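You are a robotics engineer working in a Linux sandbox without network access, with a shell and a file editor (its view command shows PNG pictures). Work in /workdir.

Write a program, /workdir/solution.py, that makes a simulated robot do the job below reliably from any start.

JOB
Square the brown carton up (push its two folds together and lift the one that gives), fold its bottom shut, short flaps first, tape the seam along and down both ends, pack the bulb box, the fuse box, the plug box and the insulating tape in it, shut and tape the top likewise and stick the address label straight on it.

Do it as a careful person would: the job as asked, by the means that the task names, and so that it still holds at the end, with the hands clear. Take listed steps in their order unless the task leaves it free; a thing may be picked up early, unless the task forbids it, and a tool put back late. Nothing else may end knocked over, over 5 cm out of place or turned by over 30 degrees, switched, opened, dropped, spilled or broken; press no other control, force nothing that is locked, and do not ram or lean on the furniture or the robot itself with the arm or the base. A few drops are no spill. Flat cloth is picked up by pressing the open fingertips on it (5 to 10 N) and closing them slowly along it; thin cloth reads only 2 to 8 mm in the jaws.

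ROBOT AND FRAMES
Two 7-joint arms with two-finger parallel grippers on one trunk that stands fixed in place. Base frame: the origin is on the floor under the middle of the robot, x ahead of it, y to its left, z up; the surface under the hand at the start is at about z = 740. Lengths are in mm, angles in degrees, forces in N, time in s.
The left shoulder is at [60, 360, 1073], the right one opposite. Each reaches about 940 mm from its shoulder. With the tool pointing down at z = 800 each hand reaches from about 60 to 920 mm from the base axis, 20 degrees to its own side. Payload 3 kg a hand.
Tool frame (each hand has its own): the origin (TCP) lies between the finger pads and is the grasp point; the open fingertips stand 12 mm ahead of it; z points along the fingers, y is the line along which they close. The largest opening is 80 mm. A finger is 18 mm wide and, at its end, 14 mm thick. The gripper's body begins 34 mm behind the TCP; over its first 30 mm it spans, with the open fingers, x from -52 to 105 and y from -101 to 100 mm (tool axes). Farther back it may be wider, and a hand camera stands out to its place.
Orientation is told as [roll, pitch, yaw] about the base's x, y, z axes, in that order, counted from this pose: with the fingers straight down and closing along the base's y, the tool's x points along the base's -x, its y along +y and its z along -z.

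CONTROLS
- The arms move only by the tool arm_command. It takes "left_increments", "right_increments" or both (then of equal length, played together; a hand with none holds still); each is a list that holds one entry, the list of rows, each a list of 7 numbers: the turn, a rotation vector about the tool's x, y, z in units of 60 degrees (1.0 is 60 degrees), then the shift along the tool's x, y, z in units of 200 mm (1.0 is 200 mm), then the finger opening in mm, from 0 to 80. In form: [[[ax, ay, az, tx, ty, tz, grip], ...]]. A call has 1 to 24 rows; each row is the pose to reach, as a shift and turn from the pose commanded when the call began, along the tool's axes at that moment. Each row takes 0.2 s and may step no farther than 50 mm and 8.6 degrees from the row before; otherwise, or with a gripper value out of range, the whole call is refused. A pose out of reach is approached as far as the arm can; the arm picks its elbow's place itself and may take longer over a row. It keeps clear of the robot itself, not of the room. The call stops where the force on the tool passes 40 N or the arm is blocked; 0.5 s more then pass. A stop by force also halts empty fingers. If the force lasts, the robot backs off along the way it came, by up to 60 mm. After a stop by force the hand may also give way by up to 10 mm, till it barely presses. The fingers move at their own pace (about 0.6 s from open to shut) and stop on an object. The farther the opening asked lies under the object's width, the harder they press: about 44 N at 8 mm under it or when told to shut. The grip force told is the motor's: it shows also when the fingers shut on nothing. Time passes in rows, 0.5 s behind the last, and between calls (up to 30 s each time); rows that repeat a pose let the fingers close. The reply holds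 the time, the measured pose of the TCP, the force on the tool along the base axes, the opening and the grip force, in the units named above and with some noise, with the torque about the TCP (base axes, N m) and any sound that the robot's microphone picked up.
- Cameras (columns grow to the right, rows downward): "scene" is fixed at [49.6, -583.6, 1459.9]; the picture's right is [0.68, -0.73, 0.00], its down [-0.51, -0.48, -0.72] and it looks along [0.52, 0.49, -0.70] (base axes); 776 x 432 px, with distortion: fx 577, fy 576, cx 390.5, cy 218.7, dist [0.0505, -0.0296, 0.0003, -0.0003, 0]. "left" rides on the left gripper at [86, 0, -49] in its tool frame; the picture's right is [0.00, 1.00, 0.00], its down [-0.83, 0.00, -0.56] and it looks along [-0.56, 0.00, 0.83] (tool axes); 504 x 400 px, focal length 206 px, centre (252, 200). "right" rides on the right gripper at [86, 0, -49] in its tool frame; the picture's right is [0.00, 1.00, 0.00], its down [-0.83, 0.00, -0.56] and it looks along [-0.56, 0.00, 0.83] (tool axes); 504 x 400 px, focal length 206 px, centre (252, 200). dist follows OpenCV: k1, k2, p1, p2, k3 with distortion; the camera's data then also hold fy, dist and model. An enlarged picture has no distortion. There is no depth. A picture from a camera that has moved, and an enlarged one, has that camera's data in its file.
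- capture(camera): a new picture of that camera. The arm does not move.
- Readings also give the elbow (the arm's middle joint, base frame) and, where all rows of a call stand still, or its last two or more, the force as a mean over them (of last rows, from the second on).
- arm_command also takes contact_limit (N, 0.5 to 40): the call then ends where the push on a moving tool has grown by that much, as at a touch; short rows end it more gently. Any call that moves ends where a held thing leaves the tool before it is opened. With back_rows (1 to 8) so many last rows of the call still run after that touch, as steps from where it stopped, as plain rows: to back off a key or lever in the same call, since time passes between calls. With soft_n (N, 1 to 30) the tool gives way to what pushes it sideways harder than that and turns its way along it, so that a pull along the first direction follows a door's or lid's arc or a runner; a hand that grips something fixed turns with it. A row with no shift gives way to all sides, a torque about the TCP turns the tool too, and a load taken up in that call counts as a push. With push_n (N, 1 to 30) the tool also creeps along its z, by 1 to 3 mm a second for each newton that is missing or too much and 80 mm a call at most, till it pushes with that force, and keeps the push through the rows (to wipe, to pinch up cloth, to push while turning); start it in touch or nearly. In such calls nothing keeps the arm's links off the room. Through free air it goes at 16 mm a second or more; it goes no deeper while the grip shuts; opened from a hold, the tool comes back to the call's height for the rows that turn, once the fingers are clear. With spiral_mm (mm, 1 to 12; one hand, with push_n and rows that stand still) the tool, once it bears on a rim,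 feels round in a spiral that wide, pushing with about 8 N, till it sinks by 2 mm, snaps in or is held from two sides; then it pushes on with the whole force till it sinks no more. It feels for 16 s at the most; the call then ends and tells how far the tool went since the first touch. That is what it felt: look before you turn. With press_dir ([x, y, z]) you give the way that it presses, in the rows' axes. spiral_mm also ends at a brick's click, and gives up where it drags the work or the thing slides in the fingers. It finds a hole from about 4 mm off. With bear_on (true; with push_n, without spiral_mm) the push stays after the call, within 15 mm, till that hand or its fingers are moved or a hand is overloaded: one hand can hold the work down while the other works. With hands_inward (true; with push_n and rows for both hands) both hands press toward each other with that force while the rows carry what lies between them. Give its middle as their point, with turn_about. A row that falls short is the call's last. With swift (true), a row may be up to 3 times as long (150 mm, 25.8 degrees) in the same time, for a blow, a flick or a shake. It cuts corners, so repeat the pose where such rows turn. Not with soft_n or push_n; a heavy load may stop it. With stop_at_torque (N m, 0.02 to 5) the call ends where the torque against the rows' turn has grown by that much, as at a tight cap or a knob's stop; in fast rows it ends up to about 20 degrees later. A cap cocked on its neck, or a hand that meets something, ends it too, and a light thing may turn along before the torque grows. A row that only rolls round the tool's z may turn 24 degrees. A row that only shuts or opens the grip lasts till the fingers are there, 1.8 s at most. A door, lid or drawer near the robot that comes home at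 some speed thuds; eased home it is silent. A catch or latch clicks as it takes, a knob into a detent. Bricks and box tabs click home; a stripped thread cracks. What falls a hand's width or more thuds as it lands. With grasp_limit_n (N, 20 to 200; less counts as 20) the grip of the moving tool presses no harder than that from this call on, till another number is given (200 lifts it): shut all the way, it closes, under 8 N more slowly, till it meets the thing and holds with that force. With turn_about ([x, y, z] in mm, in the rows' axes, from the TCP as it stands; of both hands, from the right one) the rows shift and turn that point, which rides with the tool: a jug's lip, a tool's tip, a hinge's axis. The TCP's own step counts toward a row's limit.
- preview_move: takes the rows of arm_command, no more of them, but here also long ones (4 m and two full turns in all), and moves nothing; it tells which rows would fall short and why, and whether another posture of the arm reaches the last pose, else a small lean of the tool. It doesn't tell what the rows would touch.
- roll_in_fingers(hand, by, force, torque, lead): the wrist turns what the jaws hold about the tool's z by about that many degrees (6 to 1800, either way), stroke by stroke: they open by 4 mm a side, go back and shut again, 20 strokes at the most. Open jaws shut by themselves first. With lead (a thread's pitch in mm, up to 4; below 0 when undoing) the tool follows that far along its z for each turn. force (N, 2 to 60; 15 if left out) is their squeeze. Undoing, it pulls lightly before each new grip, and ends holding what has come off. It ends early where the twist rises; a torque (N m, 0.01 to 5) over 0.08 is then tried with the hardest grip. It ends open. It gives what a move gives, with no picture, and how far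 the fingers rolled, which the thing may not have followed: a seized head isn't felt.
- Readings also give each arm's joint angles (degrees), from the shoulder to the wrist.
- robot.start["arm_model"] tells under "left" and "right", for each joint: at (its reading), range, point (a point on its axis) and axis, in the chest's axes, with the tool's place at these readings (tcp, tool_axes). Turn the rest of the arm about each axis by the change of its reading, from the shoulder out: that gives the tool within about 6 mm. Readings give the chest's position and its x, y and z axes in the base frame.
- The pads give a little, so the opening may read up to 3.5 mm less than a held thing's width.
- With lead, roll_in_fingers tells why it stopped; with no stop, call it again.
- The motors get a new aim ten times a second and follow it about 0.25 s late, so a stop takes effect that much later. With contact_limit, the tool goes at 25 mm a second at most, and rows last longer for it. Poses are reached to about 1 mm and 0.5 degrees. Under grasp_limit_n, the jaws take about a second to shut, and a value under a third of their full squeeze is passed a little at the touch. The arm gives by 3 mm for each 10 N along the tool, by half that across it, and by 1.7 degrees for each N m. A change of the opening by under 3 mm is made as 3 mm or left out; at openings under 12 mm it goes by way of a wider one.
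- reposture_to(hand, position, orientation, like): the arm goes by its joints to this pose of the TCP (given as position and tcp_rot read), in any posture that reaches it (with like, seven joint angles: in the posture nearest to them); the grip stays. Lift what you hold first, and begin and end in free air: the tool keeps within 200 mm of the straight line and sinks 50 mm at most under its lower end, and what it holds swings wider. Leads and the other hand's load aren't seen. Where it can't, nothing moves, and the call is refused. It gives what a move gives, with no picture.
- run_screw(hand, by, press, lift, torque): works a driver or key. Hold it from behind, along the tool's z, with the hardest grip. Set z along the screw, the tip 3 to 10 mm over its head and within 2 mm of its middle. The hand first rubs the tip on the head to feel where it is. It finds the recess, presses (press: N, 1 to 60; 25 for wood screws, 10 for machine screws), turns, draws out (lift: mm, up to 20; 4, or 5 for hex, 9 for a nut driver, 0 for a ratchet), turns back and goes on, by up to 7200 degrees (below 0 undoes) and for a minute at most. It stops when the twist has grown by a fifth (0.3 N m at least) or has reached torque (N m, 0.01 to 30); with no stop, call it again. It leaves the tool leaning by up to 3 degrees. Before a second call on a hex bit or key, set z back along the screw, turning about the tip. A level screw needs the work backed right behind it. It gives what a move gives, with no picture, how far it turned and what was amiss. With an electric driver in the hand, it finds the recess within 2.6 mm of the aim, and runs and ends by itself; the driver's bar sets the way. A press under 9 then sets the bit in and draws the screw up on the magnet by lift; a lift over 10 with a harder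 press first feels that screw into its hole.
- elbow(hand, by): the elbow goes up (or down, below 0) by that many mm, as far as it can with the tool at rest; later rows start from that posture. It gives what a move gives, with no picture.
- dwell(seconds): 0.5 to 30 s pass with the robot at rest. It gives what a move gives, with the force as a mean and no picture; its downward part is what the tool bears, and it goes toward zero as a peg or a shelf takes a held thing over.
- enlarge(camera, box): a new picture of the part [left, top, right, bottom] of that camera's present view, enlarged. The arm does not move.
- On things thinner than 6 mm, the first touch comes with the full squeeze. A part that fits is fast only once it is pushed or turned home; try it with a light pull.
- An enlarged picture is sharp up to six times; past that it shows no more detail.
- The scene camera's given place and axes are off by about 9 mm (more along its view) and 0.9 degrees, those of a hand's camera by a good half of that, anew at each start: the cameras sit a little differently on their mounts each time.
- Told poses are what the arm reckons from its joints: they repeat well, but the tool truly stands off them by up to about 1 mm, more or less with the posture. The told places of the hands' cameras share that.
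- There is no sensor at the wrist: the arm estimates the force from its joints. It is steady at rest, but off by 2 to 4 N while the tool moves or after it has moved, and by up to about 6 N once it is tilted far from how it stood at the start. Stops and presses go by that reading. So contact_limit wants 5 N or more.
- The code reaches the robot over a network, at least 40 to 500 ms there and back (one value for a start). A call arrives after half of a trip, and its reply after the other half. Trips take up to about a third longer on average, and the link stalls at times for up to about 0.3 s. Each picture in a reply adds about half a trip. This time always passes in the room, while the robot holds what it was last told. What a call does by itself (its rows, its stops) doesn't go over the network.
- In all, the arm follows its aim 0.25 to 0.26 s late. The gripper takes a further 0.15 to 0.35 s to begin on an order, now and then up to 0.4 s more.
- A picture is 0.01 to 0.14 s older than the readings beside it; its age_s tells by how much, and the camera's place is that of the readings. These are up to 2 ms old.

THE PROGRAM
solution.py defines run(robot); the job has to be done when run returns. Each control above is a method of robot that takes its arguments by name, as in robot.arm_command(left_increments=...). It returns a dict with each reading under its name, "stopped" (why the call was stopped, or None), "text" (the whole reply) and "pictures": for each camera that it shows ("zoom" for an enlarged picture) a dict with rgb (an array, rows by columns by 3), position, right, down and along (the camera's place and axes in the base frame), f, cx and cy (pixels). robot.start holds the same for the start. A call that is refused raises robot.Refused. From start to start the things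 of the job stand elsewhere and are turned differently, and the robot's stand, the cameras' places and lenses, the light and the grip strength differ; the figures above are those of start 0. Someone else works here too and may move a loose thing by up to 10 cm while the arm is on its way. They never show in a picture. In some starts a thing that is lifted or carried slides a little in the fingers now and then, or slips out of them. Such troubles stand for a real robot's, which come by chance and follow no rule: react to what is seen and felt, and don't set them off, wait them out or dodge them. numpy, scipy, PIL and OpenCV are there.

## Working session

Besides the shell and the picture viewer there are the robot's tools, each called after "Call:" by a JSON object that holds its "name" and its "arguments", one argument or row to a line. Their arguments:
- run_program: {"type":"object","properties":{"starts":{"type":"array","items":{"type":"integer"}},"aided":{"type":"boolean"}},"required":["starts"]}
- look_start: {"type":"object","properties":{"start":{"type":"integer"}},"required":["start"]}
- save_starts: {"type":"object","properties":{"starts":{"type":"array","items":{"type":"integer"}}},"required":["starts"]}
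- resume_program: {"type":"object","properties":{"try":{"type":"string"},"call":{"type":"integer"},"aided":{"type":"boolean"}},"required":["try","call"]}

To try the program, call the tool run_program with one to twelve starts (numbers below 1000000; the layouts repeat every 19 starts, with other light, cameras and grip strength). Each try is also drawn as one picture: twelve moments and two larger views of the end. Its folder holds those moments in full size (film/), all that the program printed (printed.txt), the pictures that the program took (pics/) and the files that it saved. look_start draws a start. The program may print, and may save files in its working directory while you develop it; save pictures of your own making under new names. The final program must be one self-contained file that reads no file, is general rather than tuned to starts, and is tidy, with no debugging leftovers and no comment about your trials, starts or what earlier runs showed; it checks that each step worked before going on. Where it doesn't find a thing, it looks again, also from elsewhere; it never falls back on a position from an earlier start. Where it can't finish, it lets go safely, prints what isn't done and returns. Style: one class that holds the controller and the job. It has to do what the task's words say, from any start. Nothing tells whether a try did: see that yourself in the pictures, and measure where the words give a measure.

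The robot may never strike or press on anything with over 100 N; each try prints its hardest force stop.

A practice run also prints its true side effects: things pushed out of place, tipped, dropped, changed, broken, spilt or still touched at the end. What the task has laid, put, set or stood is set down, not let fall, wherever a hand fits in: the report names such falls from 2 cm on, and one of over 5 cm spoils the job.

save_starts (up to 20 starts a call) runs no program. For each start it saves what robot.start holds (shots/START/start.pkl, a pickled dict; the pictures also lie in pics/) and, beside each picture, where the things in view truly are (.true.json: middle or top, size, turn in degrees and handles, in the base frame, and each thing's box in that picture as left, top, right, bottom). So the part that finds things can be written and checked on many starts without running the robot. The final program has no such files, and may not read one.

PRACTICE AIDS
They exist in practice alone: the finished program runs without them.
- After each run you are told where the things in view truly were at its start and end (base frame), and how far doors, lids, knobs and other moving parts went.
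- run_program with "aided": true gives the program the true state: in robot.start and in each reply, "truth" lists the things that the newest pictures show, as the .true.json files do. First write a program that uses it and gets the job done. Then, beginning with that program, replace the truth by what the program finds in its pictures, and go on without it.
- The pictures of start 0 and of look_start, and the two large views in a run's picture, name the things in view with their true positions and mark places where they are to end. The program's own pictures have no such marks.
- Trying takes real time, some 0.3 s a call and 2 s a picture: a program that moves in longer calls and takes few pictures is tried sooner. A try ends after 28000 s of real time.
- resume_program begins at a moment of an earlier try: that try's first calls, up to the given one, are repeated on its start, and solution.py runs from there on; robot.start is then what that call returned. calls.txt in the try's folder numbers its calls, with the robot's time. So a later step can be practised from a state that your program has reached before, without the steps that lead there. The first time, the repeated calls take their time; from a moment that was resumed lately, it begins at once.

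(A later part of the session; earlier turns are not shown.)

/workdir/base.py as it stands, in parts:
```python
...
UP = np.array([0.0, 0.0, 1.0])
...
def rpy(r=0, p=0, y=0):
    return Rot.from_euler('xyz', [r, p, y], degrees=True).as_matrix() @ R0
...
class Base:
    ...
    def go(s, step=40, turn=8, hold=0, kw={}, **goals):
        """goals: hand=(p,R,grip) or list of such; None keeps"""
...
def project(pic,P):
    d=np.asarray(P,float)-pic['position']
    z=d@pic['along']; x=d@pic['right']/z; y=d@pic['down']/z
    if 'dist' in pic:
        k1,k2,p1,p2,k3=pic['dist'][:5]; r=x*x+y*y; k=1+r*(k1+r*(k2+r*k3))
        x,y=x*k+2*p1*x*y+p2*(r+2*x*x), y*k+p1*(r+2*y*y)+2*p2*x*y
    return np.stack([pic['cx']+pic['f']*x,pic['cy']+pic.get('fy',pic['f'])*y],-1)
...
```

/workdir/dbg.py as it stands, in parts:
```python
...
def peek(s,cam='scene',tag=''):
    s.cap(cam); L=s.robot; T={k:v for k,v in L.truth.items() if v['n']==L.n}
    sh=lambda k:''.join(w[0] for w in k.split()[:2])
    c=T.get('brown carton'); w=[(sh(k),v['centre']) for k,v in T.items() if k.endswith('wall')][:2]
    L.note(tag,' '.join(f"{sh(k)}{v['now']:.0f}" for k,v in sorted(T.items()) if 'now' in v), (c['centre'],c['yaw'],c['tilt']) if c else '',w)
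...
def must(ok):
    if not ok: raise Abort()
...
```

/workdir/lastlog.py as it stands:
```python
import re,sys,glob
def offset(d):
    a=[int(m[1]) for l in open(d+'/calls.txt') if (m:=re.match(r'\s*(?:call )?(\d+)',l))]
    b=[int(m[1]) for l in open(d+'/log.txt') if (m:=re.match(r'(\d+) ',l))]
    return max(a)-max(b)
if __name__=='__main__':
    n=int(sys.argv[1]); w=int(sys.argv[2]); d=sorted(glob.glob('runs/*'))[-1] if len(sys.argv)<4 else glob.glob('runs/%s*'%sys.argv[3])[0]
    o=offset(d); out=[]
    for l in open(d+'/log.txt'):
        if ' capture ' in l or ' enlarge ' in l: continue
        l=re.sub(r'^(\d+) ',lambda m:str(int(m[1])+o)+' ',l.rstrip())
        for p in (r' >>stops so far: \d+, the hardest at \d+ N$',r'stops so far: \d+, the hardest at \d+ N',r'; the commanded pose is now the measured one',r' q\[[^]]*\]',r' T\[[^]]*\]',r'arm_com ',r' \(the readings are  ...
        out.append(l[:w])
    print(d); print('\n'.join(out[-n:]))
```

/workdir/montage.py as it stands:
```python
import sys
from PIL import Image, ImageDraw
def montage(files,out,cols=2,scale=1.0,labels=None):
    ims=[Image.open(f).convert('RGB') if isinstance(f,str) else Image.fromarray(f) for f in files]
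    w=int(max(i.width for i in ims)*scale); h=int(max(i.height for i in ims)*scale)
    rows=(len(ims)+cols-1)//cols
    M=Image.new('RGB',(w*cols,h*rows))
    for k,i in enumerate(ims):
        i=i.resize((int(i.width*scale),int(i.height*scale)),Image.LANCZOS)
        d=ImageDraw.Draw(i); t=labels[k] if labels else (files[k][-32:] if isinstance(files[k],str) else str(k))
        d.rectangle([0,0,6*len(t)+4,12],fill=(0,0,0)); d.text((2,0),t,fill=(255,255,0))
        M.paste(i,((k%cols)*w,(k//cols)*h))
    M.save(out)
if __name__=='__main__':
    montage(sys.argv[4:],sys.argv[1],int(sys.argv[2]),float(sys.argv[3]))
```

```bash
cd /workdir && for r in 042 043 044 046 047 048 049 050 054 055; do echo "=== $r"; sed -n '/^def main/,$p' runs/${r}_start15/solution.py; done; cat show.py last.sh mk.sh
```

```text
=== 042
def main(s,L):
    a=18.5; s.grip['right']=0
    p,R=s.cmd['left']; must(s.go(left=[(p+UP*60,R),(V(450,0,1080),rpy(0,0,-40))]))
    return_gun(s,V(517,-577,769),11); peek(s,'scene','gun back')
    C0=V(498,-243,865.5); Ca=V(450,-272,865.5); C1=V(450,-270,853.5); C2=V(490,-260,795.5)
    flip90(s,C0,Ca,a,(0,0),20,20,74.5,(125.5,0))
    flip90(s,Ca,C1,a,(0,0),68,-22,74.5,(125.5,113.5)); peek(s,'scene','on end')
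    flip90(s,C1,C2,a,(-30,32),68,-22,74.5,(113.5,55.5)); peek(s,'scene','upright')
=== 043
def main(s,L):
    C0=V(498,-243,865.5); C1=V(480,-262,853.5); C2=V(530,-262,795.5)
    s.repost('right',[-40,20,30,120,0,70,0],V(480,-450,1080),rpy(0,0,0))
    flip90(s,C0,18.5,C1,10,(0,52-18),(125.5,113.5)); peek(s,'scene','on end')
    flip90(s,C1,10,C2,5,(25,113.5-18),(113.5,55.5),lift=6); peek(s,'scene','upright')
=== 044
def main(s,L):
    C0=V(479,-262,853.5); C1=V(520,-262,795.5); a0=10; a1=5; w=(25,113.5-18); ext=(113.5,55.5); t0=55; b=55; H=70; lift=45
    t=np.radians(t0); off=(w[0]*np.cos(t)-w[1]*np.sin(t),w[0]*np.sin(t)+w[1]*np.cos(t))
    f=lambda sg,C,a,half,t:pad_pose(C,D(a-90),sg,half,b,t,off)
    both(s,f,[(C0,a0,H,t0)],step=4,hold=2)
    rows=[(C0+UP*15,a0,H,t0)]
    for k in np.arange(1,19)/18:
        t=np.radians(90*k); C=C0+(C1+V(25,0,0)-C0)*k
        C[2]=740+ext[0]*np.cos(t)+ext[1]*np.sin(t)+15+lift*k; rows.append((C,a0+(a1-a0)*k,H,t0-90*k))
    for i,j in((0,7),(7,13),(13,19)): both(s,f,rows[i:j],step=20,turn=5); peek(s,'scene','air')
    both(s,f,[(C1+UP*25+V(5,0,0),a1,H,t0-90)],step=6,hold=1); peek(s)
    both(s,f,[(C1,a1,H,t0-90)],step=4,hold=1); peek(s)
    both(s,f,[(C1,a1,92,t0-90)],step=5)
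    both(s,f,[(C1+UP*30-D(a1)*20,a1,120,t0-90),(C1+UP*190+D(a1)*20,a1,150,t0-60)],step=30); peek(s)
=== 046
def main(s,L):
    s.repost('left',[10,0,10,120,0,60,0],V(450,0,1080),rpy(0,0,0)); s.cap('left'); s.cap('scene')
    a=4.5; C=V(518.8,-263.5,842.5); ex=D(a-90)
    f=lambda sg,phi,r,b,gap:hook_pose(C,ex,sg,76.75,phi,r,b,gap)
    both(s,f,[(0,150,22,12),(0,56,22,12)],step=25)
    both(s,f,[(-k,56,22-k/8,0) for k in range(10,91,10)],step=8,hold=2); peek(s,'scene','spread')
    s.last=s.robot.dwell(seconds=12)
    both(s,f,[(-60,56,11,0),(-35,56,11,5),(-15,150,11,0)],step=15); peek(s,'scene','rest')
    must(s.go(left=(V(400,520,1100),rpy(0,0,0))))
    pack(s,L,'bulb box',-36,31,13,40,C,a,-28,744)
    pack(s,L,'plug box',102,-14,20,60,C,a,44,744)
    pack(s,L,'fuse box',81,20,10,42,C,a,-24,784)
    pack(s,L,'insulating tape',30,0,20,54,C,a,42,784)
    p,R=cam_pose(C,200,0,75); must(s.go(right=(p,R))); zoom_at(s,'right',C-UP*40,110)
=== 047
def main(s,L):
    a=4.5; C=V(518.8,-263.5,842.5); ex=D(a-90)
    s.cap('right')
    pack(s,L,'plug box',102,-14,20,60,C,a,44,744)
    pack(s,L,'fuse box',81,20,10,42,C,a,-24,784)
    pack(s,L,'insulating tape',30,0,20,54,C,a,42,784)
    p,R=cam_pose(C,200,0,75); must(s.go(right=(p,R))); zoom_at(s,'right',C-UP*40,110)
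=== 048
def main(s,L):
    a=4.5; C=V(519,-261.5,842.5); ex=D(a-90); s.grip={'left':80,'right':80}
    def sweep(sg,out,z,b=10):
        n=-sg*ex; bb=np.radians(b); zz=n*np.sin(bb)-UP*np.cos(bb); y=n*np.cos(bb)+UP*np.sin(bb); k=1 if sg>0 else -1
        return C+sg*ex*(76.75+out)+UP*z-zz*12+y*40,frame(zz,y*k),80
    f=lambda sg,phi,r,b,gap=0:flap_pose(C,ex,sg,76.75,phi,r,b,gap)
    must(s.go(right=(V(480,-450,1050),rpy(0,0,a)),left=(V(450,50,1050),rpy(0,0,a)),kw=dict(grasp_limit_n=200)))
    both(s,f,[(-35,170,35,20),(-50,100,35,20),(-50,62,35,14)],step=20)
    both(s,f,[(p,60,35) for p in range(-40,11,10)],step=8,hold=10); peek(s,'scene','at 10')
    both(s,f,[(-10,60,35,5),(-15,150,35,10)],step=15); peek(s,'scene','rest')
    must(s.go(left=(V(450,160,1100),rpy(0,0,0))))
    C1=V(440,-285,0)
    pinch_yaw(s,'right',C,a,-1,C1+UP*842.5,100,917.5,a); peek(s,'scene','yawed')
    a=-75.5
    must(s.go(right=(V(450,-450,1050),rpy(0,0,14))))
    C=C1+UP*838.5; f=lambda sg,phi,r,b,gap=0:flap_pose(C,D(a),sg,111.75,phi,r,b,gap)
    both(s,f,[(0,130,30,25),(0,50,30,15)],step=25)
    both(s,f,[(p,50,30-p/6) for p in range(0,91,10)],step=8); peek(s,'scene','at 90')
    both(s,f,[(p,48-max(0,p-90)*.15,15) for p in range(100,151,10)],step=12); peek(s,'scene','150')
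    L.dwell(seconds=15)
    both(s,f,[(p,45,15) for p in range(140,64,-15)],step=12)
    both(s,f,[(50,50,20),(10,150,30,0)],step=25); peek(s,'scene','back')
=== 049
def main(s,L):
    C0=V(439,-287,0); C1=V(485,-245,0); a=15; s.grip={'left':80,'right':80}
    must(s.go(left=(V(450,160,1100),rpy(0,0,0))))
    pinch_yaw(s,'right',C0,-75,1,C1,a-180+75,917.5,105); peek(s,'scene','yawed')
    C=C1+UP*842.5; f=lambda sg,phi,r,b,gap=0:flap_pose(C,D(a-90),sg,76.75,phi,r,b,gap)
    both(s,f,[(0,150,42,25),(0,52,42,18)],step=30)
    both(s,f,[(p,52-p/9,42) for p in range(0,91,10)],step=8); peek(s,'scene','at 90')
    L.dwell(seconds=12)
    both(s,f,[(75,45,42),(60,48,42),(45,50,42,5),(20,150,42,20)],step=15); peek(s,'scene','back')
    must(s.go(left=(V(450,60,1100),rpy(0,0,0))))
    must(s.go(right=(V(500,-560,1000),rpy(0,0,11)))); s.cap('right'); g=L.truth['red tape gun']; L.note(g)
    fetch_gun(s,V(*g['centre']),g['yaw'])
    top=C1+UP*844.2
    must(s.go(right=[(V(520,-480,1150),rpy(45,0,11))]))
    stroke(s,top,a)
    must(s.go(left=(V(450,60,1100),rpy(0,0,0))))
    s.repost('right',[-25,20,-10,110,0,70,-40],V(470,-560,1100),rpy(0,0,11))
    return_gun(s,V(517,-577,769),11); s.cap('right'); L.note(L.truth['red tape gun'])
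    peek(s,'scene','off');zoom_at(s,'scene',top,140)
=== 050
def main(s,L):
    s.grip={'left':80,'right':0}; a=15; T=-D(a); top=V(485,-245,844.2)
    p,R=s.cmd['right']; must(s.go(step=25,right=[(p+V(100,-100,50),R)])); must(s.go(step=25,right=[(p+V(200,-300,50),R)]))
    peek(s,'scene','off');zoom_at(s,'scene',top,140)
    p,R=cam_pose(top-T*113-UP*30,190,-118,48)
    must(s.go(left=[(p+UP*80,R),(p,R)])); zoom_at(s,'left',top-T*90-UP*20,110)
    p,R=cam_pose(top+T*113-UP*30,200,-25,42)
    must(s.go(left=[(p+UP*100,R),(p,R)])); zoom_at(s,'left',top+T*90-UP*20,110)
=== 054
def main(s,L):
    s.grip={'left':80,'right':0}; a=15; T=-D(a); top=V(485,-245,844.2)
    jmove(s,'right',[-25,0,-10,130,0,60,-40],V(470,-600,1100),rpy(0,0,11)); return_gun(s,V(517,-577,769),11)
    az=-21; E=V(575,-6,815)-57*D(az); p=38
    P=lambda u,w,g:label_pose(E+D(az)*u+UP*w,az,p,1,g)
    must(s.go(left=(V(400,50,1050),rpy(0,0,-21))))
    jmove(s,'left',[5,25,30,126,-140,33,50],*P(-40,110,30)[:2])
    must(s.go(step=15,left=[P(-35,3,30)])); must(s.go(step=5,left=[P(14,0,30)],hold=1))
    pc,Rc=cam_pose(E+D(az)*20,330,95,30); must(s.go(right=[(V(480,-400,1050),rpy(0,0,30)),(pc+UP*60,Rc),(pc,Rc)])); zoom_at(s,'right',E+D(az)*30,75)
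    must(s.go(left=P(14,0,0),hold=5)); zoom_at(s,'right',E+D(az)*30,75)
    must(s.go(step=4,left=P(14,15,0),hold=2)); zoom_at(s,'right',E+D(az)*30,75)
    must(s.go(step=5,left=P(0,50,0),hold=2)); zoom_at(s,'right',E+D(az)*30+UP*20,90)
    must(s.go(step=5,left=P(-20,110,0),hold=2)); zoom_at(s,'right',E+D(az)*10+UP*50,110); zoom_at(s,'left',P(20,80,0)[0],90)
    peek(s); L.note(L.truth['address label'])
=== 055
def main(s,L):
    s.grip={'left':0,'right':60}; a=15; top=V(486,-245,844.2); Lc=top+D(a+90)*37; E=Lc-57*D(a)
    P=lambda u,w,p,g=0:label_pose(E+D(a)*u+UP*w,a,p,1,g)
    pc,Rc=cam_pose(Lc,330,95,32); must(s.go(right=[(V(520,-400,1080),Rc),(pc,Rc)]))
    def see(t):
        zoom_at(s,'right',Lc+UP*20,100); x=L.truth['address label']; c=V(*x['centre'])-Lc; L.note(t,'u v w',round(c@D(a)),round(c@D(a+90)),c[2].round(),x['yaw'],x['tilt'],x['foot_top_z'])
    p,R=s.cmd['left']; must(s.go(step=25,turn=5,left=[(p+UP*60,R),P(48,130,38)]))
    must(s.go(step=6,left=P(48,80,38),hold=1)); see('above')
    must(s.go(step=3,left=P(47,72,38),hold=1)); see('touch')
    must(s.go(step=3,left=[P(36,62,38),P(30,50,40),P(28,38,42)],hold=1)); see('third down')
    must(s.go(step=3,left=[P(23,28,46),P(22.5,18,50)],hold=1)); see('second down')
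    must(s.go(left=P(22.5,18,50,12),hold=3)); see('open')
    must(s.go(step=3,left=P(0,45,50,12),hold=1)); see('back')
    must(s.go(step=8,left=P(-30,100,50,12),hold=1)); see('away')
import sys,glob,numpy as np
from PIL import Image
from montage import montage
# usage: show.py pattern cols scale gamma [slice] [run]
R=sorted(glob.glob('runs/*'))[-1] if len(sys.argv)<7 else glob.glob('runs/%s*'%sys.argv[6])[0]
f=sorted(glob.glob(R+'/'+sys.argv[1]))
if len(sys.argv)>5: f=eval('f[%s]'%sys.argv[5]) if ':' in sys.argv[5] else [f[i] for i in eval('[%s]'%sys.argv[5])]
g=float(sys.argv[4])
montage([(255*(np.array(Image.open(x).convert('RGB'))/255)**g).astype('uint8') for x in f],'v/a.png',int(sys.argv[2]),float(sys.argv[3]),[x.split('/')[-1] for x in f])
#!/bin/bash
python3 lastlog.py ${1:-40} ${2:-300} $3
#!/bin/bash
cat base.py dbg.py "$@" > solution.py
```

```bash
cd /workdir && cat > mkworld.py <<'E'
import pickle,glob,json
X={}
for s in range(19):
    f=glob.glob(f'runs/05[67]_start{s}/survey.pkl')[0]
    V,T=pickle.load(open(f,'rb'))
    X[str(s)]={k:{a:b for a,b in v.items() if a not in('box','n')} for k,v in T.items()}
json.dump(X,open('truth19.json','w'))
for s in range(19):
    T=X[str(s)]
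    g=lambda n:(f"{T[n]['centre'][0]:.0f},{T[n]['centre'][1]:.0f},{T[n]['yaw']:.0f}" if n in T else '-').ljust(14)
    print(str(s).ljust(2),*[g(n) for n in('brown carton','red tape gun','label feeder','carton leaflet','bulb box','fuse box','plug box','insulating tape')])
for k,v in X['15'].items(): print(k,v)
print({k for s in X for k in X[s]})
E
python3 mkworld.py
```

```text
0  550,-158,-116  493,-525,7     618,137,-101   822,-187,-89   347,17,-76     394,146,150    441,56,168     579,14,107    
1  483,-180,-90   507,-581,10    634,75,-90     847,-255,-90   356,-7,-16     368,104,-15    505,132,32     505,-36,-77   
2  506,-113,-53   494,-457,16    634,144,-88    852,-104,-84   366,139,-1     394,218,35     495,236,6      486,127,-88   
3  533,-130,-90   557,-531,10    684,125,-90    -              385,41,112     397,190,-20    570,162,89     552,32,-89    
4  484,-167,-72   611,-485,3     691,131,-87    -              563,40,-148    430,95,-23     518,166,86     663,-24,-44   
5  464,-172,-70   569,-509,-3    702,56,-92     870,-244,-87   429,35,-114    455,156,-109   531,182,94     567,45,-177   
6  387,-90,-94    503,-487,8     570,199,-80    786,-145,-94   397,98,47      360,204,7      449,198,91     556,58,-54    
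7  385,-107,-79   451,-428,19    600,206,-83    757,-188,-94   327,94,59      331,236,39     452,228,-172   424,134,46    
8  521,-150,-77   547,-526,16    686,65,-80     893,-154,-89   446,64,-59     413,178,-68    539,159,160    549,32,-160   
9  461,-103,-90   474,-472,11    597,207,-86    793,-189,-83   444,76,78      318,143,-169   469,197,178    554,91,-35    
10 612,-171,-101  607,-581,10    734,75,-90     -              487,34,12      443,124,-75    573,118,-128   587,5,146     
11 573,-191,-86   523,-581,14    640,74,-85     849,-273,-89   369,-106,-29   417,44,91      513,85,-19     502,-21,-123  
12 424,-189,-104  515,-551,25    601,79,-79     819,-229,-93   297,30,-114    392,141,32     387,53,161     622,-60,-52   
13 621,-154,-91   653,-494,14    764,103,-82    -              577,95,3       505,190,-87    640,180,-59    575,22,-105   
14 518,-21,177    457,-431,10    584,225,-90    797,-105,-90   343,160,-4     312,276,-47    444,294,-137   453,160,90    
15 427,-180,-83   517,-577,11    599,-15,-111   809,-280,-92   330,7,-36      395,105,-99    560,116,-168   430,17,88     
16 476,-148,-96   507,-581,10    634,75,-90     847,-255,-90   393,10,-4      368,87,-72     477,128,150    503,10,90     
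17 433,-130,-90   457,-531,10    584,125,-90    797,-205,-90   299,27,84      293,169,81     434,36,38      594,-35,126   
18 406,-115,-95   464,-468,9     599,121,-84    800,-195,-85   368,110,101    310,211,-88    416,237,-5     454,72,72     
brown carton {'name': 'brown carton', 'centre': [427.0, -180.0, 742.0], 'size': [220.0, 101.0, 4.0], 'yaw': -83.0, 'tilt': 0, 'foot_top_z': [740.0, 743.0]}
bulb box {'name': 'bulb box', 'centre': [330.0, 7.0, 760.0], 'size': [85.0, 40.0, 40.0], 'yaw': -36.0, 'tilt': 0, 'foot_top_z': [740.0, 780.0]}
inside {'name': 'brown carton inside', 'top': [383.0, -186.0, 818.0], 'size': [208.0, 138.0], 'yaw': -83.0}
fuse box {'name': 'fuse box', 'centre': [395.0, 105.0, 752.0], 'size': [66.0, 42.0, 24.0], 'yaw': -99.0, 'tilt': 0, 'foot_top_z': [740.0, 764.0]}
plug box {'name': 'plug box', 'centre': [560.0, 116.0, 760.0], 'size': [60.0, 52.0, 40.0], 'yaw': -168.0, 'tilt': 0, 'foot_top_z': [740.0, 780.0]}
insulating tape {'name': 'insulating tape', 'centre': [430.0, 17.0, 749.0], 'size': [54.0, 53.0, 19.0], 'yaw': 88.0, 'tilt': 0, 'foot_top_z': [740.0, 759.0]}
address label {'name': 'address label', 'centre': [575.0, -6.0, 815.0], 'size': [76.0, 114.0, 0.0], 'yaw': -111.0, 'tilt': 0, 'foot_top_z': [814.0, 816.0]}
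label feeder {'name': 'label feeder', 'centre': [599.0, -15.0, 777.0], 'size': [120.0, 118.0, 75.0], 'yaw': -111.0, 'tilt': 0, 'foot_top_z': [740.0, 815.0]}
back top flap {'name': 'brown carton back top flap', 'centre': [533.0, -319.0, 751.0], 'handles': [[562.0, -315.0, 751.0]], 'moves': 'turns', 'axis': [-0.12, 0.99, 0.0], 'pivot': [495.0, -323.0, 751.0], 'now': 0.0, 'shut_open': [90.0, 0.0]}
back wall {'name': 'brown carton back wall', 'centre': [445.0, -329.0, 751.0], 'moves': 'turns', 'axis': [-0.99, -0.12, 0.0], 'pivot': [458.0, -438.0, 749.0], 'now': 178.0, 'shut_open': [90.0, 0.0]}
box file {'name': 'box file', 'centre': [813.0, 65.0, 890.0], 'size': [60.0, 240.0, 300.0], 'yaw': -88.0, 'tilt': 0, 'foot_top_z': [740.0, 1040.0]}
right top flap {'name': 'brown carton right top flap', 'centre': [533.0, -354.0, 744.0], 'handles': [[563.0, -350.0, 744.0]], 'moves': 'turns', 'axis': [0.12, -0.99, 0.03], 'pivot': [495.0, -359.0, 744.0], 'now': -0.0, 'shut_open': [90.0, 0.0]}
right wall {'name': 'brown carton right wall', 'centre': [449.0, -364.0, 744.0], 'moves': 'turns', 'axis': [-0.99, -0.12, 0.0], 'pivot': [440.0, -290.0, 743.0], 'now': 2.0, 'shut_open': [90.0, 0.0]}
back bottom flap {'name': 'brown carton back bottom flap', 'centre': [356.0, -340.0, 751.0], 'handles': [[331.0, -379.0, 751.0]], 'moves': 'turns', 'axis': [0.12, -0.99, 0.0], 'pivot': [394.0, -335.0, 751.0], 'now': 0.0, 'shut_open': [90.0, 0.0]}
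right bottom flap {'name': 'brown carton right bottom flap', 'centre': [364.0, -374.0, 744.0], 'handles': [[332.0, -354.0, 744.0]], 'moves': 'turns', 'axis': [-0.12, 0.99, -0.03], 'pivot': [402.0, -370.0, 744.0], 'now': -0.0, 'shut_open': [90.0, 0.0]}
front top flap {'name': 'brown carton front top flap', 'centre': [515.0, -170.0, 742.0], 'handles': [[545.0, -166.0, 742.0]], 'moves': 'turns', 'axis': [0.12, -0.99, 0.0], 'pivot': [477.0, -174.0, 742.0], 'now': 0.0, 'shut_open': [90.0, 0.0]}
left top flap {'name': 'brown carton left top flap', 'centre': [507.0, -135.0, 748.0], 'handles': [[537.0, -132.0, 748.0]], 'moves': 'turns', 'axis': [-0.12, 0.99, -0.03], 'pivot': [469.0, -140.0, 748.0], 'now': 0.0, 'shut_open': [90.0, 0.0]}
left wall {'name': 'brown carton left wall', 'centre': [423.0, -145.0, 748.0], 'moves': 'turns', 'axis': [-0.99, -0.12, 0.0], 'pivot': [432.0, -220.0, 749.0], 'now': 2.0, 'shut_open': [90.0, 0.0]}
red tape gun {'name': 'red tape gun', 'centre': [517.0, -577.0, 769.0], 'size': [307.0, 125.0, 58.0], 'yaw': 11.0, 'tilt': 0, 'foot_top_z': [740.0, 798.0], 'handles': [[428.0, -612.0, 769.0]]}
carton leaflet {'name': 'carton leaflet', 'centre': [809.0, -280.0, 873.0], 'size': [420.0, 193.0, 265.0], 'yaw': -92.0, 'tilt': 0, 'foot_top_z': [740.0, 1005.0]}
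twine spool {'name': 'twine spool', 'centre': [788.0, -575.0, 779.0], 'size': [92.0, 92.0, 78.0], 'yaw': 90.0, 'tilt': 0, 'foot_top_z': [740.0, 818.0]}
left bottom flap {'name': 'brown carton left bottom flap', 'centre': [338.0, -156.0, 748.0], 'handles': [[312.0, -183.0, 749.0]], 'moves': 'turns', 'axis': [0.12, -0.99, 0.03], 'pivot': [376.0, -151.0, 748.0], 'now': 0.0, 'shut_open': [90.0, 0.0]}
front bottom flap {'name': 'brown carton front bottom flap', 'centre': [339.0, -191.0, 742.0], 'handles': [[305.0, -159.0, 742.0]], 'moves': 'turns', 'axis': [-0.12, 0.99, 0.0], 'pivot': [377.0, -186.0, 742.0], 'now': 0.0, 'shut_open': [90.0, 0.0]}
{'insulating tape', 'box file', 'address label', 'left bottom flap', 'bulb box', 'front bottom flap', 'back top flap', 'back bottom flap', 'right wall', 'carton leaflet', 'right bottom flap', 'brown carton', 'right top flap', 'twine spool', 'back wall', 'red t-shirt', 'plug box', 'cabin door lever', 'inside', 'label feeder', 'fuse box', 'red tape gun', 'front top flap', 'left wall', 'left top flap'}
```

```bash
cd /workdir && cat montage.py && cat > sv.py <<'E'
import pickle,glob,sys,numpy as np
from montage import montage
def load(s):
    return pickle.load(open(glob.glob(f'runs/05[67]_start{s}/survey.pkl')[0],'rb'))
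if __name__=='__main__':
    s=int(sys.argv[1]); Vw,T=load(s)
    kind=sys.argv[2]
    ims=[v[2]['rgb'] for v in Vw if v[1]==kind]
    print([ (i.shape) for i in ims][:2], {k:v for k,v in Vw[1][2].items() if k!='rgb'})
    montage(ims,'v/a.png',3,float(sys.argv[3]),[v[0] for v in Vw if v[1]==kind])
E
python3 sv.py 0 full 1.0
```

```text
import sys
from PIL import Image, ImageDraw
def montage(files,out,cols=2,scale=1.0,labels=None):
    ims=[Image.open(f).convert('RGB') if isinstance(f,str) else Image.fromarray(f) for f in files]
    w=int(max(i.width for i in ims)*scale); h=int(max(i.height for i in ims)*scale)
    rows=(len(ims)+cols-1)//cols
    M=Image.new('RGB',(w*cols,h*rows))
    for k,i in enumerate(ims):
        i=i.resize((int(i.width*scale),int(i.height*scale)),Image.LANCZOS)
        d=ImageDraw.Draw(i); t=labels[k] if labels else (files[k][-32:] if isinstance(files[k],str) else str(k))
        d.rectangle([0,0,6*len(t)+4,12],fill=(0,0,0)); d.text((2,0),t,fill=(255,255,0))
        M.paste(i,((k%cols)*w,(k//cols)*h))
    M.save(out)
if __name__=='__main__':
    montage(sys.argv[4:],sys.argv[1],int(sys.argv[2]),float(sys.argv[3]))
[(400, 504, 3), (400, 504, 3)] {'position': array([ 438.8, -270.4, 1208.9]), 'right': array([0.0025, 1.    , 0.0021]), 'down': array([ 0.9965, -0.0026,  0.084 ]), 'along': array([ 0.084 ,  0.0019, -0.9965]), 'f': 412.4, 'cx': 252.0, 'cy': 200.0, 'age_s': 0.104}
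```

View /workdir/v/a.png

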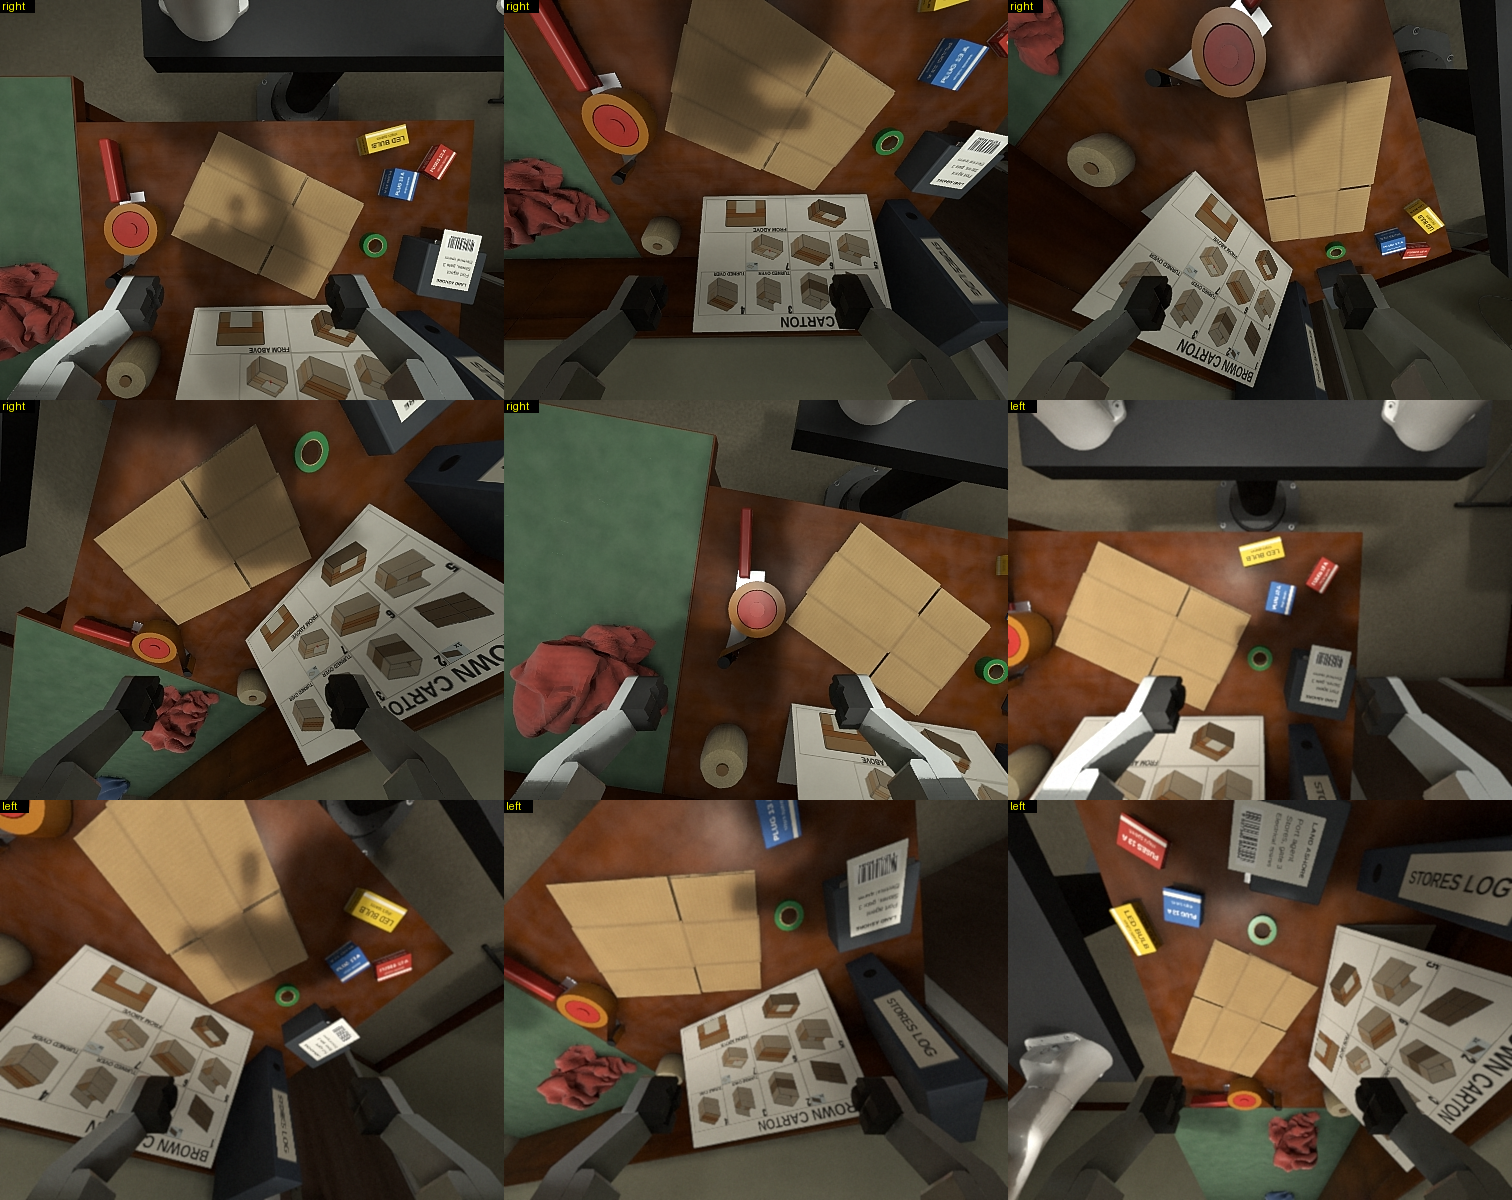

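```bash
cd /workdir && cat > ortho.py <<'E'
from sv import *
from base import *
import cv2
def ortho(pic,z=740,res=3,x0=200,x1=1050,y0=-750,y1=400):
    X,Y=np.meshgrid(np.arange(x1,x0,-res),np.arange(y1,y0,-res),indexing='ij')
    uv=project(pic,np.stack([X,Y,X*0+z],-1)).astype('float32')
    return cv2.remap(pic['rgb'],uv[...,0],uv[...,1],cv2.INTER_LINEAR)
if __name__=='__main__':
    ims=[]
    for s in range(19):
        Vw,T=load(s); ims.append((255*(ortho(Vw[0][2])/255)**.7).astype('uint8'))
    montage(ims,'v/a.png',4,1,[str(i) for i in range(19)])
E
python3 ortho.py
```

```text
(no output)
```

View /workdir/v/a.png

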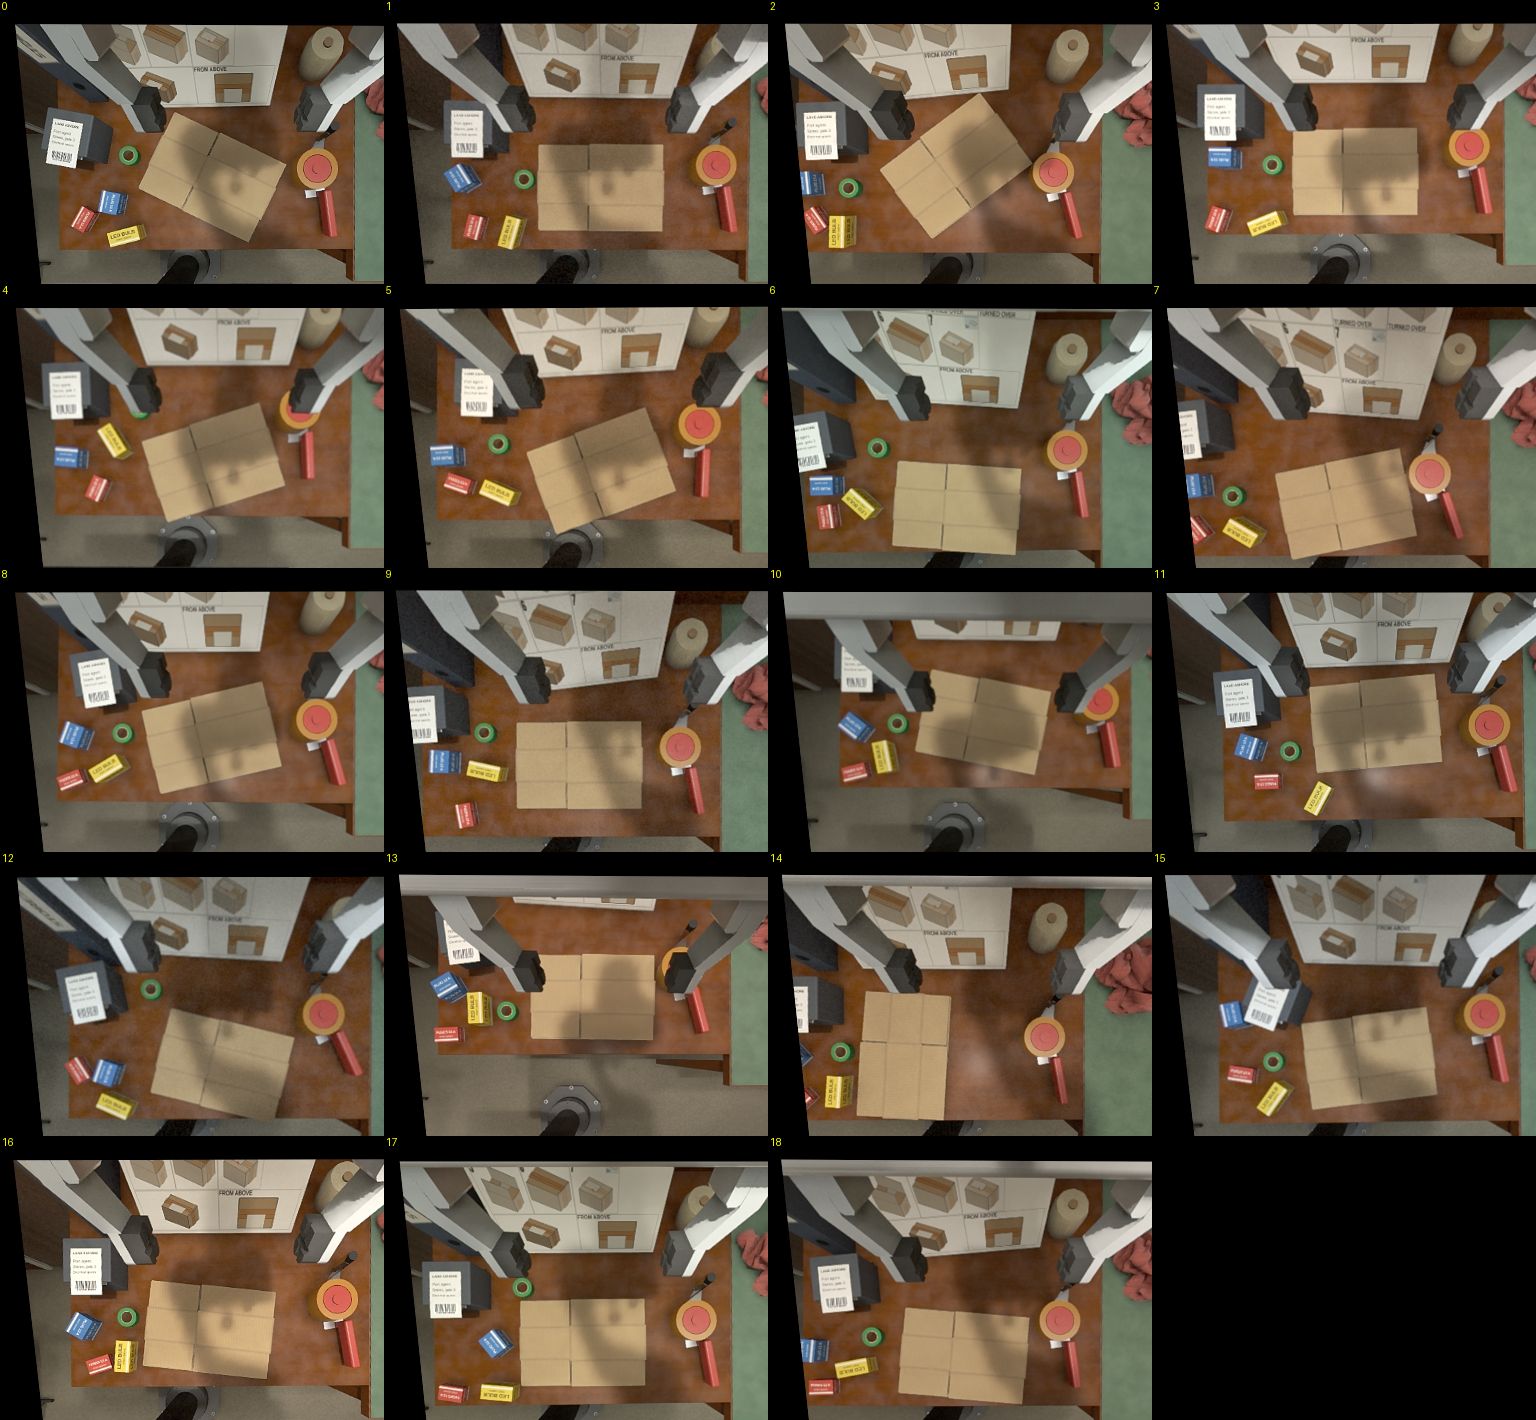

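```bash
cd /workdir && cat > t1.py <<'E'
import pickle,json
from base import *
X=json.load(open('truth19.json'))
for s in range(19):
    st=pickle.load(open(f'shots/{s}/start.pkl','rb')); o=''
    for h in('left','right'):
        c=st['pictures'][h]; p=V(*st[h+'_position']); R=rpy(*st[h+'_tcp_rot'])
        o+=f" {h[0]} f{c['f']:.0f} {(R.T@(c['position']-p)).round()} {(R.T@c['along']).round(2)} {'dist' in c}"
    T=X[str(s)]
    print(s,st['chest position'],o,T.get('box file',{}).get('centre'))
print(st['arm_model']['right']); print(st.keys())
E
python3 t1.py
cat > e1.py <<'E'
def main(s,L):
    rng=np.random.default_rng(1); rec=[]
    orig=s.send
    def send(paths,**kw):
        q0={h:s.last[h+'_joint angles'] for h in paths}; t0=s.last['time']; ok=orig(paths,**kw)
        rec.append((paths,q0,{h:s.last[h+'_joint angles'] for h in paths},ok,s.last['time']-t0)); return ok
    s.send=send
    for i in range(40):
        g={}
        for h,k in(('left',1),('right',-1)):
            g[h]=(V(rng.uniform(330,560),k*rng.uniform(230,560),rng.uniform(1080,1200)),rpy(rng.uniform(-45,45),rng.uniform(-15,45),rng.uniform(-60,60)))
        s.go(step=rng.choice([20,40]),**g)
        if i%5==0: s.go(hold=10,left=(None,),right=(None,))
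        if i%10==5: s.last=L.elbow(hand='right',by=-80.); s.go(hold=10,left=(None,),right=(None,))
    pickle.dump(rec,open('rec.pkl','wb')); s.send=orig
    s.go(left=(V(400,430,1150),rpy()),right=(V(450,-400,1100),rpy()))
    C=V(443,-17,747); peek(s,'scene','before')
    must(s.go(right=[(C+UP*200,rpy(0,0,0),80),(C+UP*25,)]))
    for d in(0,2,4,6): must(s.go(step=4,right=(C+UP*(14-d),),hold=2))
    peek(s,'scene','pressed')
    must(s.go(step=10,right=(C+V(0,-60,8),),hold=2)); peek(s,'scene','dragged 60')
    must(s.go(step=10,turn=4,right=(C+V(0,-120,8),rpy(0,0,30)),hold=2)); peek(s,'scene','turned 30')
    must(s.go(step=10,right=(C+V(0,-120,100),),hold=2)); peek(s,'scene','off')
E
./mk.sh e1.py
```

```text
0 [-0.2, 0.0, 1073.1]  l f206 [ 86.   0. -48.] [-0.56  0.    0.83] False r f206 [ 87.  -0. -49.] [-0.56  0.    0.83] False [863.0, 115.0, 890.0]
1 [-0.1, -0.0, 1073.0]  l f206 [ 86.   1. -48.] [-0.56  0.    0.83] False r f206 [ 87.  -0. -49.] [-0.56  0.    0.83] False [863.0, 65.0, 890.0]
2 [0.0, -0.1, 1073.1]  l f206 [ 86.  -1. -49.] [-0.56 -0.    0.83] False r f206 [ 85.  -0. -48.] [-0.56 -0.    0.83] False [863.0, 165.0, 890.0]
3 [0.2, -0.1, 1072.8]  l f206 [ 86.   0. -48.] [-0.56  0.    0.83] False r f206 [ 86.   1. -49.] [-0.56  0.    0.83] False [913.0, 115.0, 890.0]
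4 [-0.1, 0.1, 1073.1]  l f206 [ 85.  -0. -48.] [-0.56  0.    0.83] False r f206 [ 86.   1. -48.] [-0.56  0.    0.83] False [913.0, 115.0, 890.0]
5 [0.2, -0.1, 1073.0]  l f206 [ 86.   0. -49.] [-0.56  0.    0.83] False r f206 [ 87.  -1. -49.] [-0.56 -0.    0.83] False [913.0, 115.0, 890.0]
6 [-0.1, 0.2, 1073.2]  l f206 [ 86.   1. -48.] [-0.56 -0.    0.83] False r f206 [ 86.   1. -48.] [-0.56 -0.    0.83] False [813.0, 165.0, 890.0]
7 [-0.2, 0.1, 1073.0]  l f206 [ 86.   0. -48.] [-0.56 -0.    0.83] False r f206 [ 87.  -0. -49.] [-0.56 -0.    0.83] False [813.0, 165.0, 890.0]
8 [0.1, 0.0, 1073.1]  l f206 [ 86.   0. -48.] [-0.56 -0.    0.83] False r f206 [ 87.   0. -49.] [-0.56 -0.    0.83] False [913.0, 115.0, 890.0]
9 [-0.1, 0.2, 1072.9]  l f206 [ 86.  -0. -48.] [-0.56  0.    0.83] False r f206 [ 85.  -1. -49.] [-0.56  0.    0.83] False [813.0, 165.0, 890.0]
10 [0.0, 0.1, 1072.9]  l f206 [ 86.   1. -48.] [-0.56  0.    0.83] False r f206 [ 87.   0. -48.] [-0.56  0.    0.83] False [963.0, 65.0, 890.0]
11 [0.1, 0.1, 1073.2]  l f206 [ 86.   0. -48.] [-0.56 -0.    0.83] False r f206 [ 87.  -0. -49.] [-0.56 -0.    0.83] False [863.0, 65.0, 890.0]
12 [0.0, 0.2, 1073.0]  l f206 [ 86.  -0. -48.] [-0.56  0.    0.83] False r f206 [ 85.  -0. -49.] [-0.56 -0.    0.83] False [813.0, 65.0, 890.0]
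13 [0.1, 0.0, 1072.8]  l f206 [ 86.   1. -48.] [-0.56  0.    0.83] False r f206 [ 87.  -1. -48.] [-0.56 -0.    0.83] False None
14 [0.1, 0.3, 1073.0]  l f206 [ 86.  -0. -48.] [-0.56  0.    0.83] False r f206 [ 85.   1. -49.] [-0.56  0.    0.83] False [813.0, 215.0, 890.0]
15 [-0.1, -0.1, 1073.1]  l f206 [ 86.  -0. -49.] [-0.56  0.    0.83] False r f206 [ 85.   1. -48.] [-0.56  0.    0.83] False [813.0, 65.0, 890.0]
16 [-0.0, 0.0, 1073.0]  l f206 [ 87.   0. -49.] [-0.56  0.    0.83] False r f206 [ 86.  -1. -48.] [-0.56  0.    0.83] False [863.0, 65.0, 890.0]
17 [-0.0, 0.1, 1073.1]  l f206 [ 86.  -1. -48.] [-0.56  0.    0.83] False r f206 [ 85.  -0. -49.] [-0.56 -0.    0.83] False [813.0, 115.0, 890.0]
18 [-0.0, -0.2, 1073.1]  l f206 [ 85.   1. -49.] [-0.56  0.    0.83] False r f206 [ 86.   1. -48.] [-0.56  0.    0.83] False [813.0, 165.0, 890.0]
{'at': [8.03, 10.42, 4.73, 113.85, -0.99, 55.77, 13.28], 'range': [[-164.0, 164.0], [-99.0, 99.0], [-164.0, 164.0], [6.0, 174.0], [-164.0, 164.0], [-33.0, 179.0], [-209.0, 119.0]], 'point': [[60.0, -360.0, 0.0], [60.0, -360.0, 0.0], [116.6, -352.0, 310.8], [195.7, -334.0, 295.9], [550.2, -251.9, 148.1], [550.2, -251.9, 148.1], [635.9, -231.7, 41.1]], 'axis': [[0.0, 0.0, 1.0], [-0.1397, 0.9902, 0.0], [0.1791, 0.0253, 0.9835], [-0.2196, 0.9755, 0.0149], [0.8047, 0.1897, -0.5625], [-0.2291, 0.9734, 0.0006], [-0.0001, 0.0006, -1.0]], 'slides': [False, False, False, False, False, False, False], 'tcp': [635.9, -231.6, -58.9], 'tool_axes': [[-1.0, 0.0007, 0.0001], [0.0007, 1.0, 0.0006], [-0.0001, 0.0006, -1.0]]}
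dict_keys(['stopped', 'text', 'time', 'left_position', 'left_tcp_rot', 'left_force', 'left_torque', 'left_gripper_width', 'left_grip_force', 'left_joint angles', 'left_elbow', 'right_position', 'right_tcp_rot', 'right_force', 'right_torque', 'right_gripper_width', 'right_grip_force', 'right_joint angles', 'right_elbow', 'chest position', 'chest axes', 'pictures', 'arm_model'])
```

Call:
{"name": "run_program", "arguments": {
  "starts": [14],
  "aided": true
}}

```text
start 14: the program ran to its end; ended at 205 s after 70 calls; force stops 0; side effects: none; picture: runs/058_start14/film.png
truly, at the start (base frame, mm): bulb box middle [343.0, 160.0, 760.0], turned -4.0 degrees; brown carton inside top [520.0, 24.0, 818.0], turned 177.0 degrees; fuse box middle [312.0, 276.0, 752.0], turned -47.0 degrees; plug box middle [444.0, 294.0, 760.0], turned -137.0 degrees; insulating tape middle [453.0, 160.0, 749.0], turned 90.0 degrees; address label middle [558.0, 225.0, 815.0], turned -90.0 degrees; label feeder middle [584.0, 225.0, 777.0], turned -90.0 degrees; brown carton left wall middle [553.0, -23.0, 748.0], turned to 2.0 degrees (shut 90.0, open 0.0); brown carton left top flap middle [548.0, -107.0, 748.0], turned to 0.0 degrees (shut 90.0, open 0.0); brown carton front top flap middle [513.0, -109.0, 742.0], turned to 0.0 degrees (shut 90.0, open 0.0); brown carton back wall middle [368.0, -12.0, 751.0], turned to 178.0 degrees (shut 90.0, open 0.0); brown carton back top flap middle [363.0, -101.0, 751.0], turned to 0.0 degrees (shut 90.0, open 0.0); brown carton left bottom flap middle [557.0, 62.0, 748.0], turned to 0.0 degrees (shut 90.0, open 0.0); brown carton front bottom flap middle [523.0, 68.0, 742.0], turned to 0.0 degrees (shut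 90.0, open 0.0); brown carton right top flap middle [328.0, -95.0, 744.0], turned to -0.0 degrees (shut 90.0, open 0.0); brown carton back bottom flap middle [373.0, 76.0, 751.0], turned to 0.0 degrees (shut 90.0, open 0.0)
truly, at the end (base frame, mm): bulb box middle [343.0, 160.0, 760.0], turned -4.0 degrees; brown carton inside top [497.0, -56.0, 818.0], turned -161.0 degrees; fuse box middle [312.0, 276.0, 752.0], turned -47.0 degrees; plug box middle [444.0, 294.0, 760.0], turned -137.0 degrees; insulating tape middle [453.0, 160.0, 749.0], turned 90.0 degrees; address label middle [558.0, 225.0, 815.0], turned -90.0 degrees; brown carton back wall middle [370.0, -148.0, 751.0], turned to 178.0 degrees (shut 90.0, open 0.0); brown carton back top flap middle [399.0, -232.0, 751.0], turned to 0.5 degrees (shut 90.0, open 0.0); brown carton right wall middle [337.0, -159.0, 744.0], turned to 2.0 degrees (shut 90.0, open 0.0); brown carton left wall middle [545.0, -87.0, 748.0], turned to 2.0 degrees (shut 90.0, open 0.0); brown carton front top flap middle [541.0, -183.0, 742.0], turned to 0.0 degrees (shut 90.0, open 0.0); brown carton back bottom flap middle [341.0, -64.0, 751.0], turned to 0.0 degrees (shut 90.0, open 0.0); brown carton left top flap middle [573.0, -167.0, 748.0], turned to 0.0 degrees (shut 90.0, open 0.0); brown carton front bottom flap middle [483.0, -15.0, 742.0], turned to 0.0 degrees (shut 90.0, open 0.0); brown carton right bottom flap middle [309.0, -79.0, 744.0], turned to -0.0 degrees (shut 90.0, open 0.0); brown carton left bottom flap middle [517.0, -7.0, 748.0], turned to 0.0 degrees (shut 90.0, open 0.0)
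truly, parts that move: brown carton left wall turns from 90 (shut) to 0 (open) degrees: 2 at the start, 2 to 2 on the way, 2 at the end; brown carton left top flap turns from 90 (shut) to 0 (open) degrees: 0 at the start, 0 to 0 on the way, 0 at the end; brown carton front top flap turns from 90 (shut) to 0 (open) degrees: 0 at the start, 0 to 0 on the way, 0 at the end; brown carton back wall turns from 90 (shut) to 0 (open) degrees: 178 at the start, 178 to 178 on the way, 178 at the end; brown carton back top flap turns from 90 (shut) to 0 (open) degrees: 0 at the start, 0 to 0.5 on the way, 0.5 at the end; brown carton left bottom flap turns from 90 (shut) to 0 (open) degrees: 0 at the start, 0 to 0 on the way, 0 at the end; brown carton front bottom flap turns from 90 (shut) to 0 (open) degrees: 0 at the start, 0 to 0 on the way, 0 at the end; brown carton right top flap turns from 90 (shut) to 0 (open) degrees: -0 at the start, -0 to -0 on the way, -0 at the end
```

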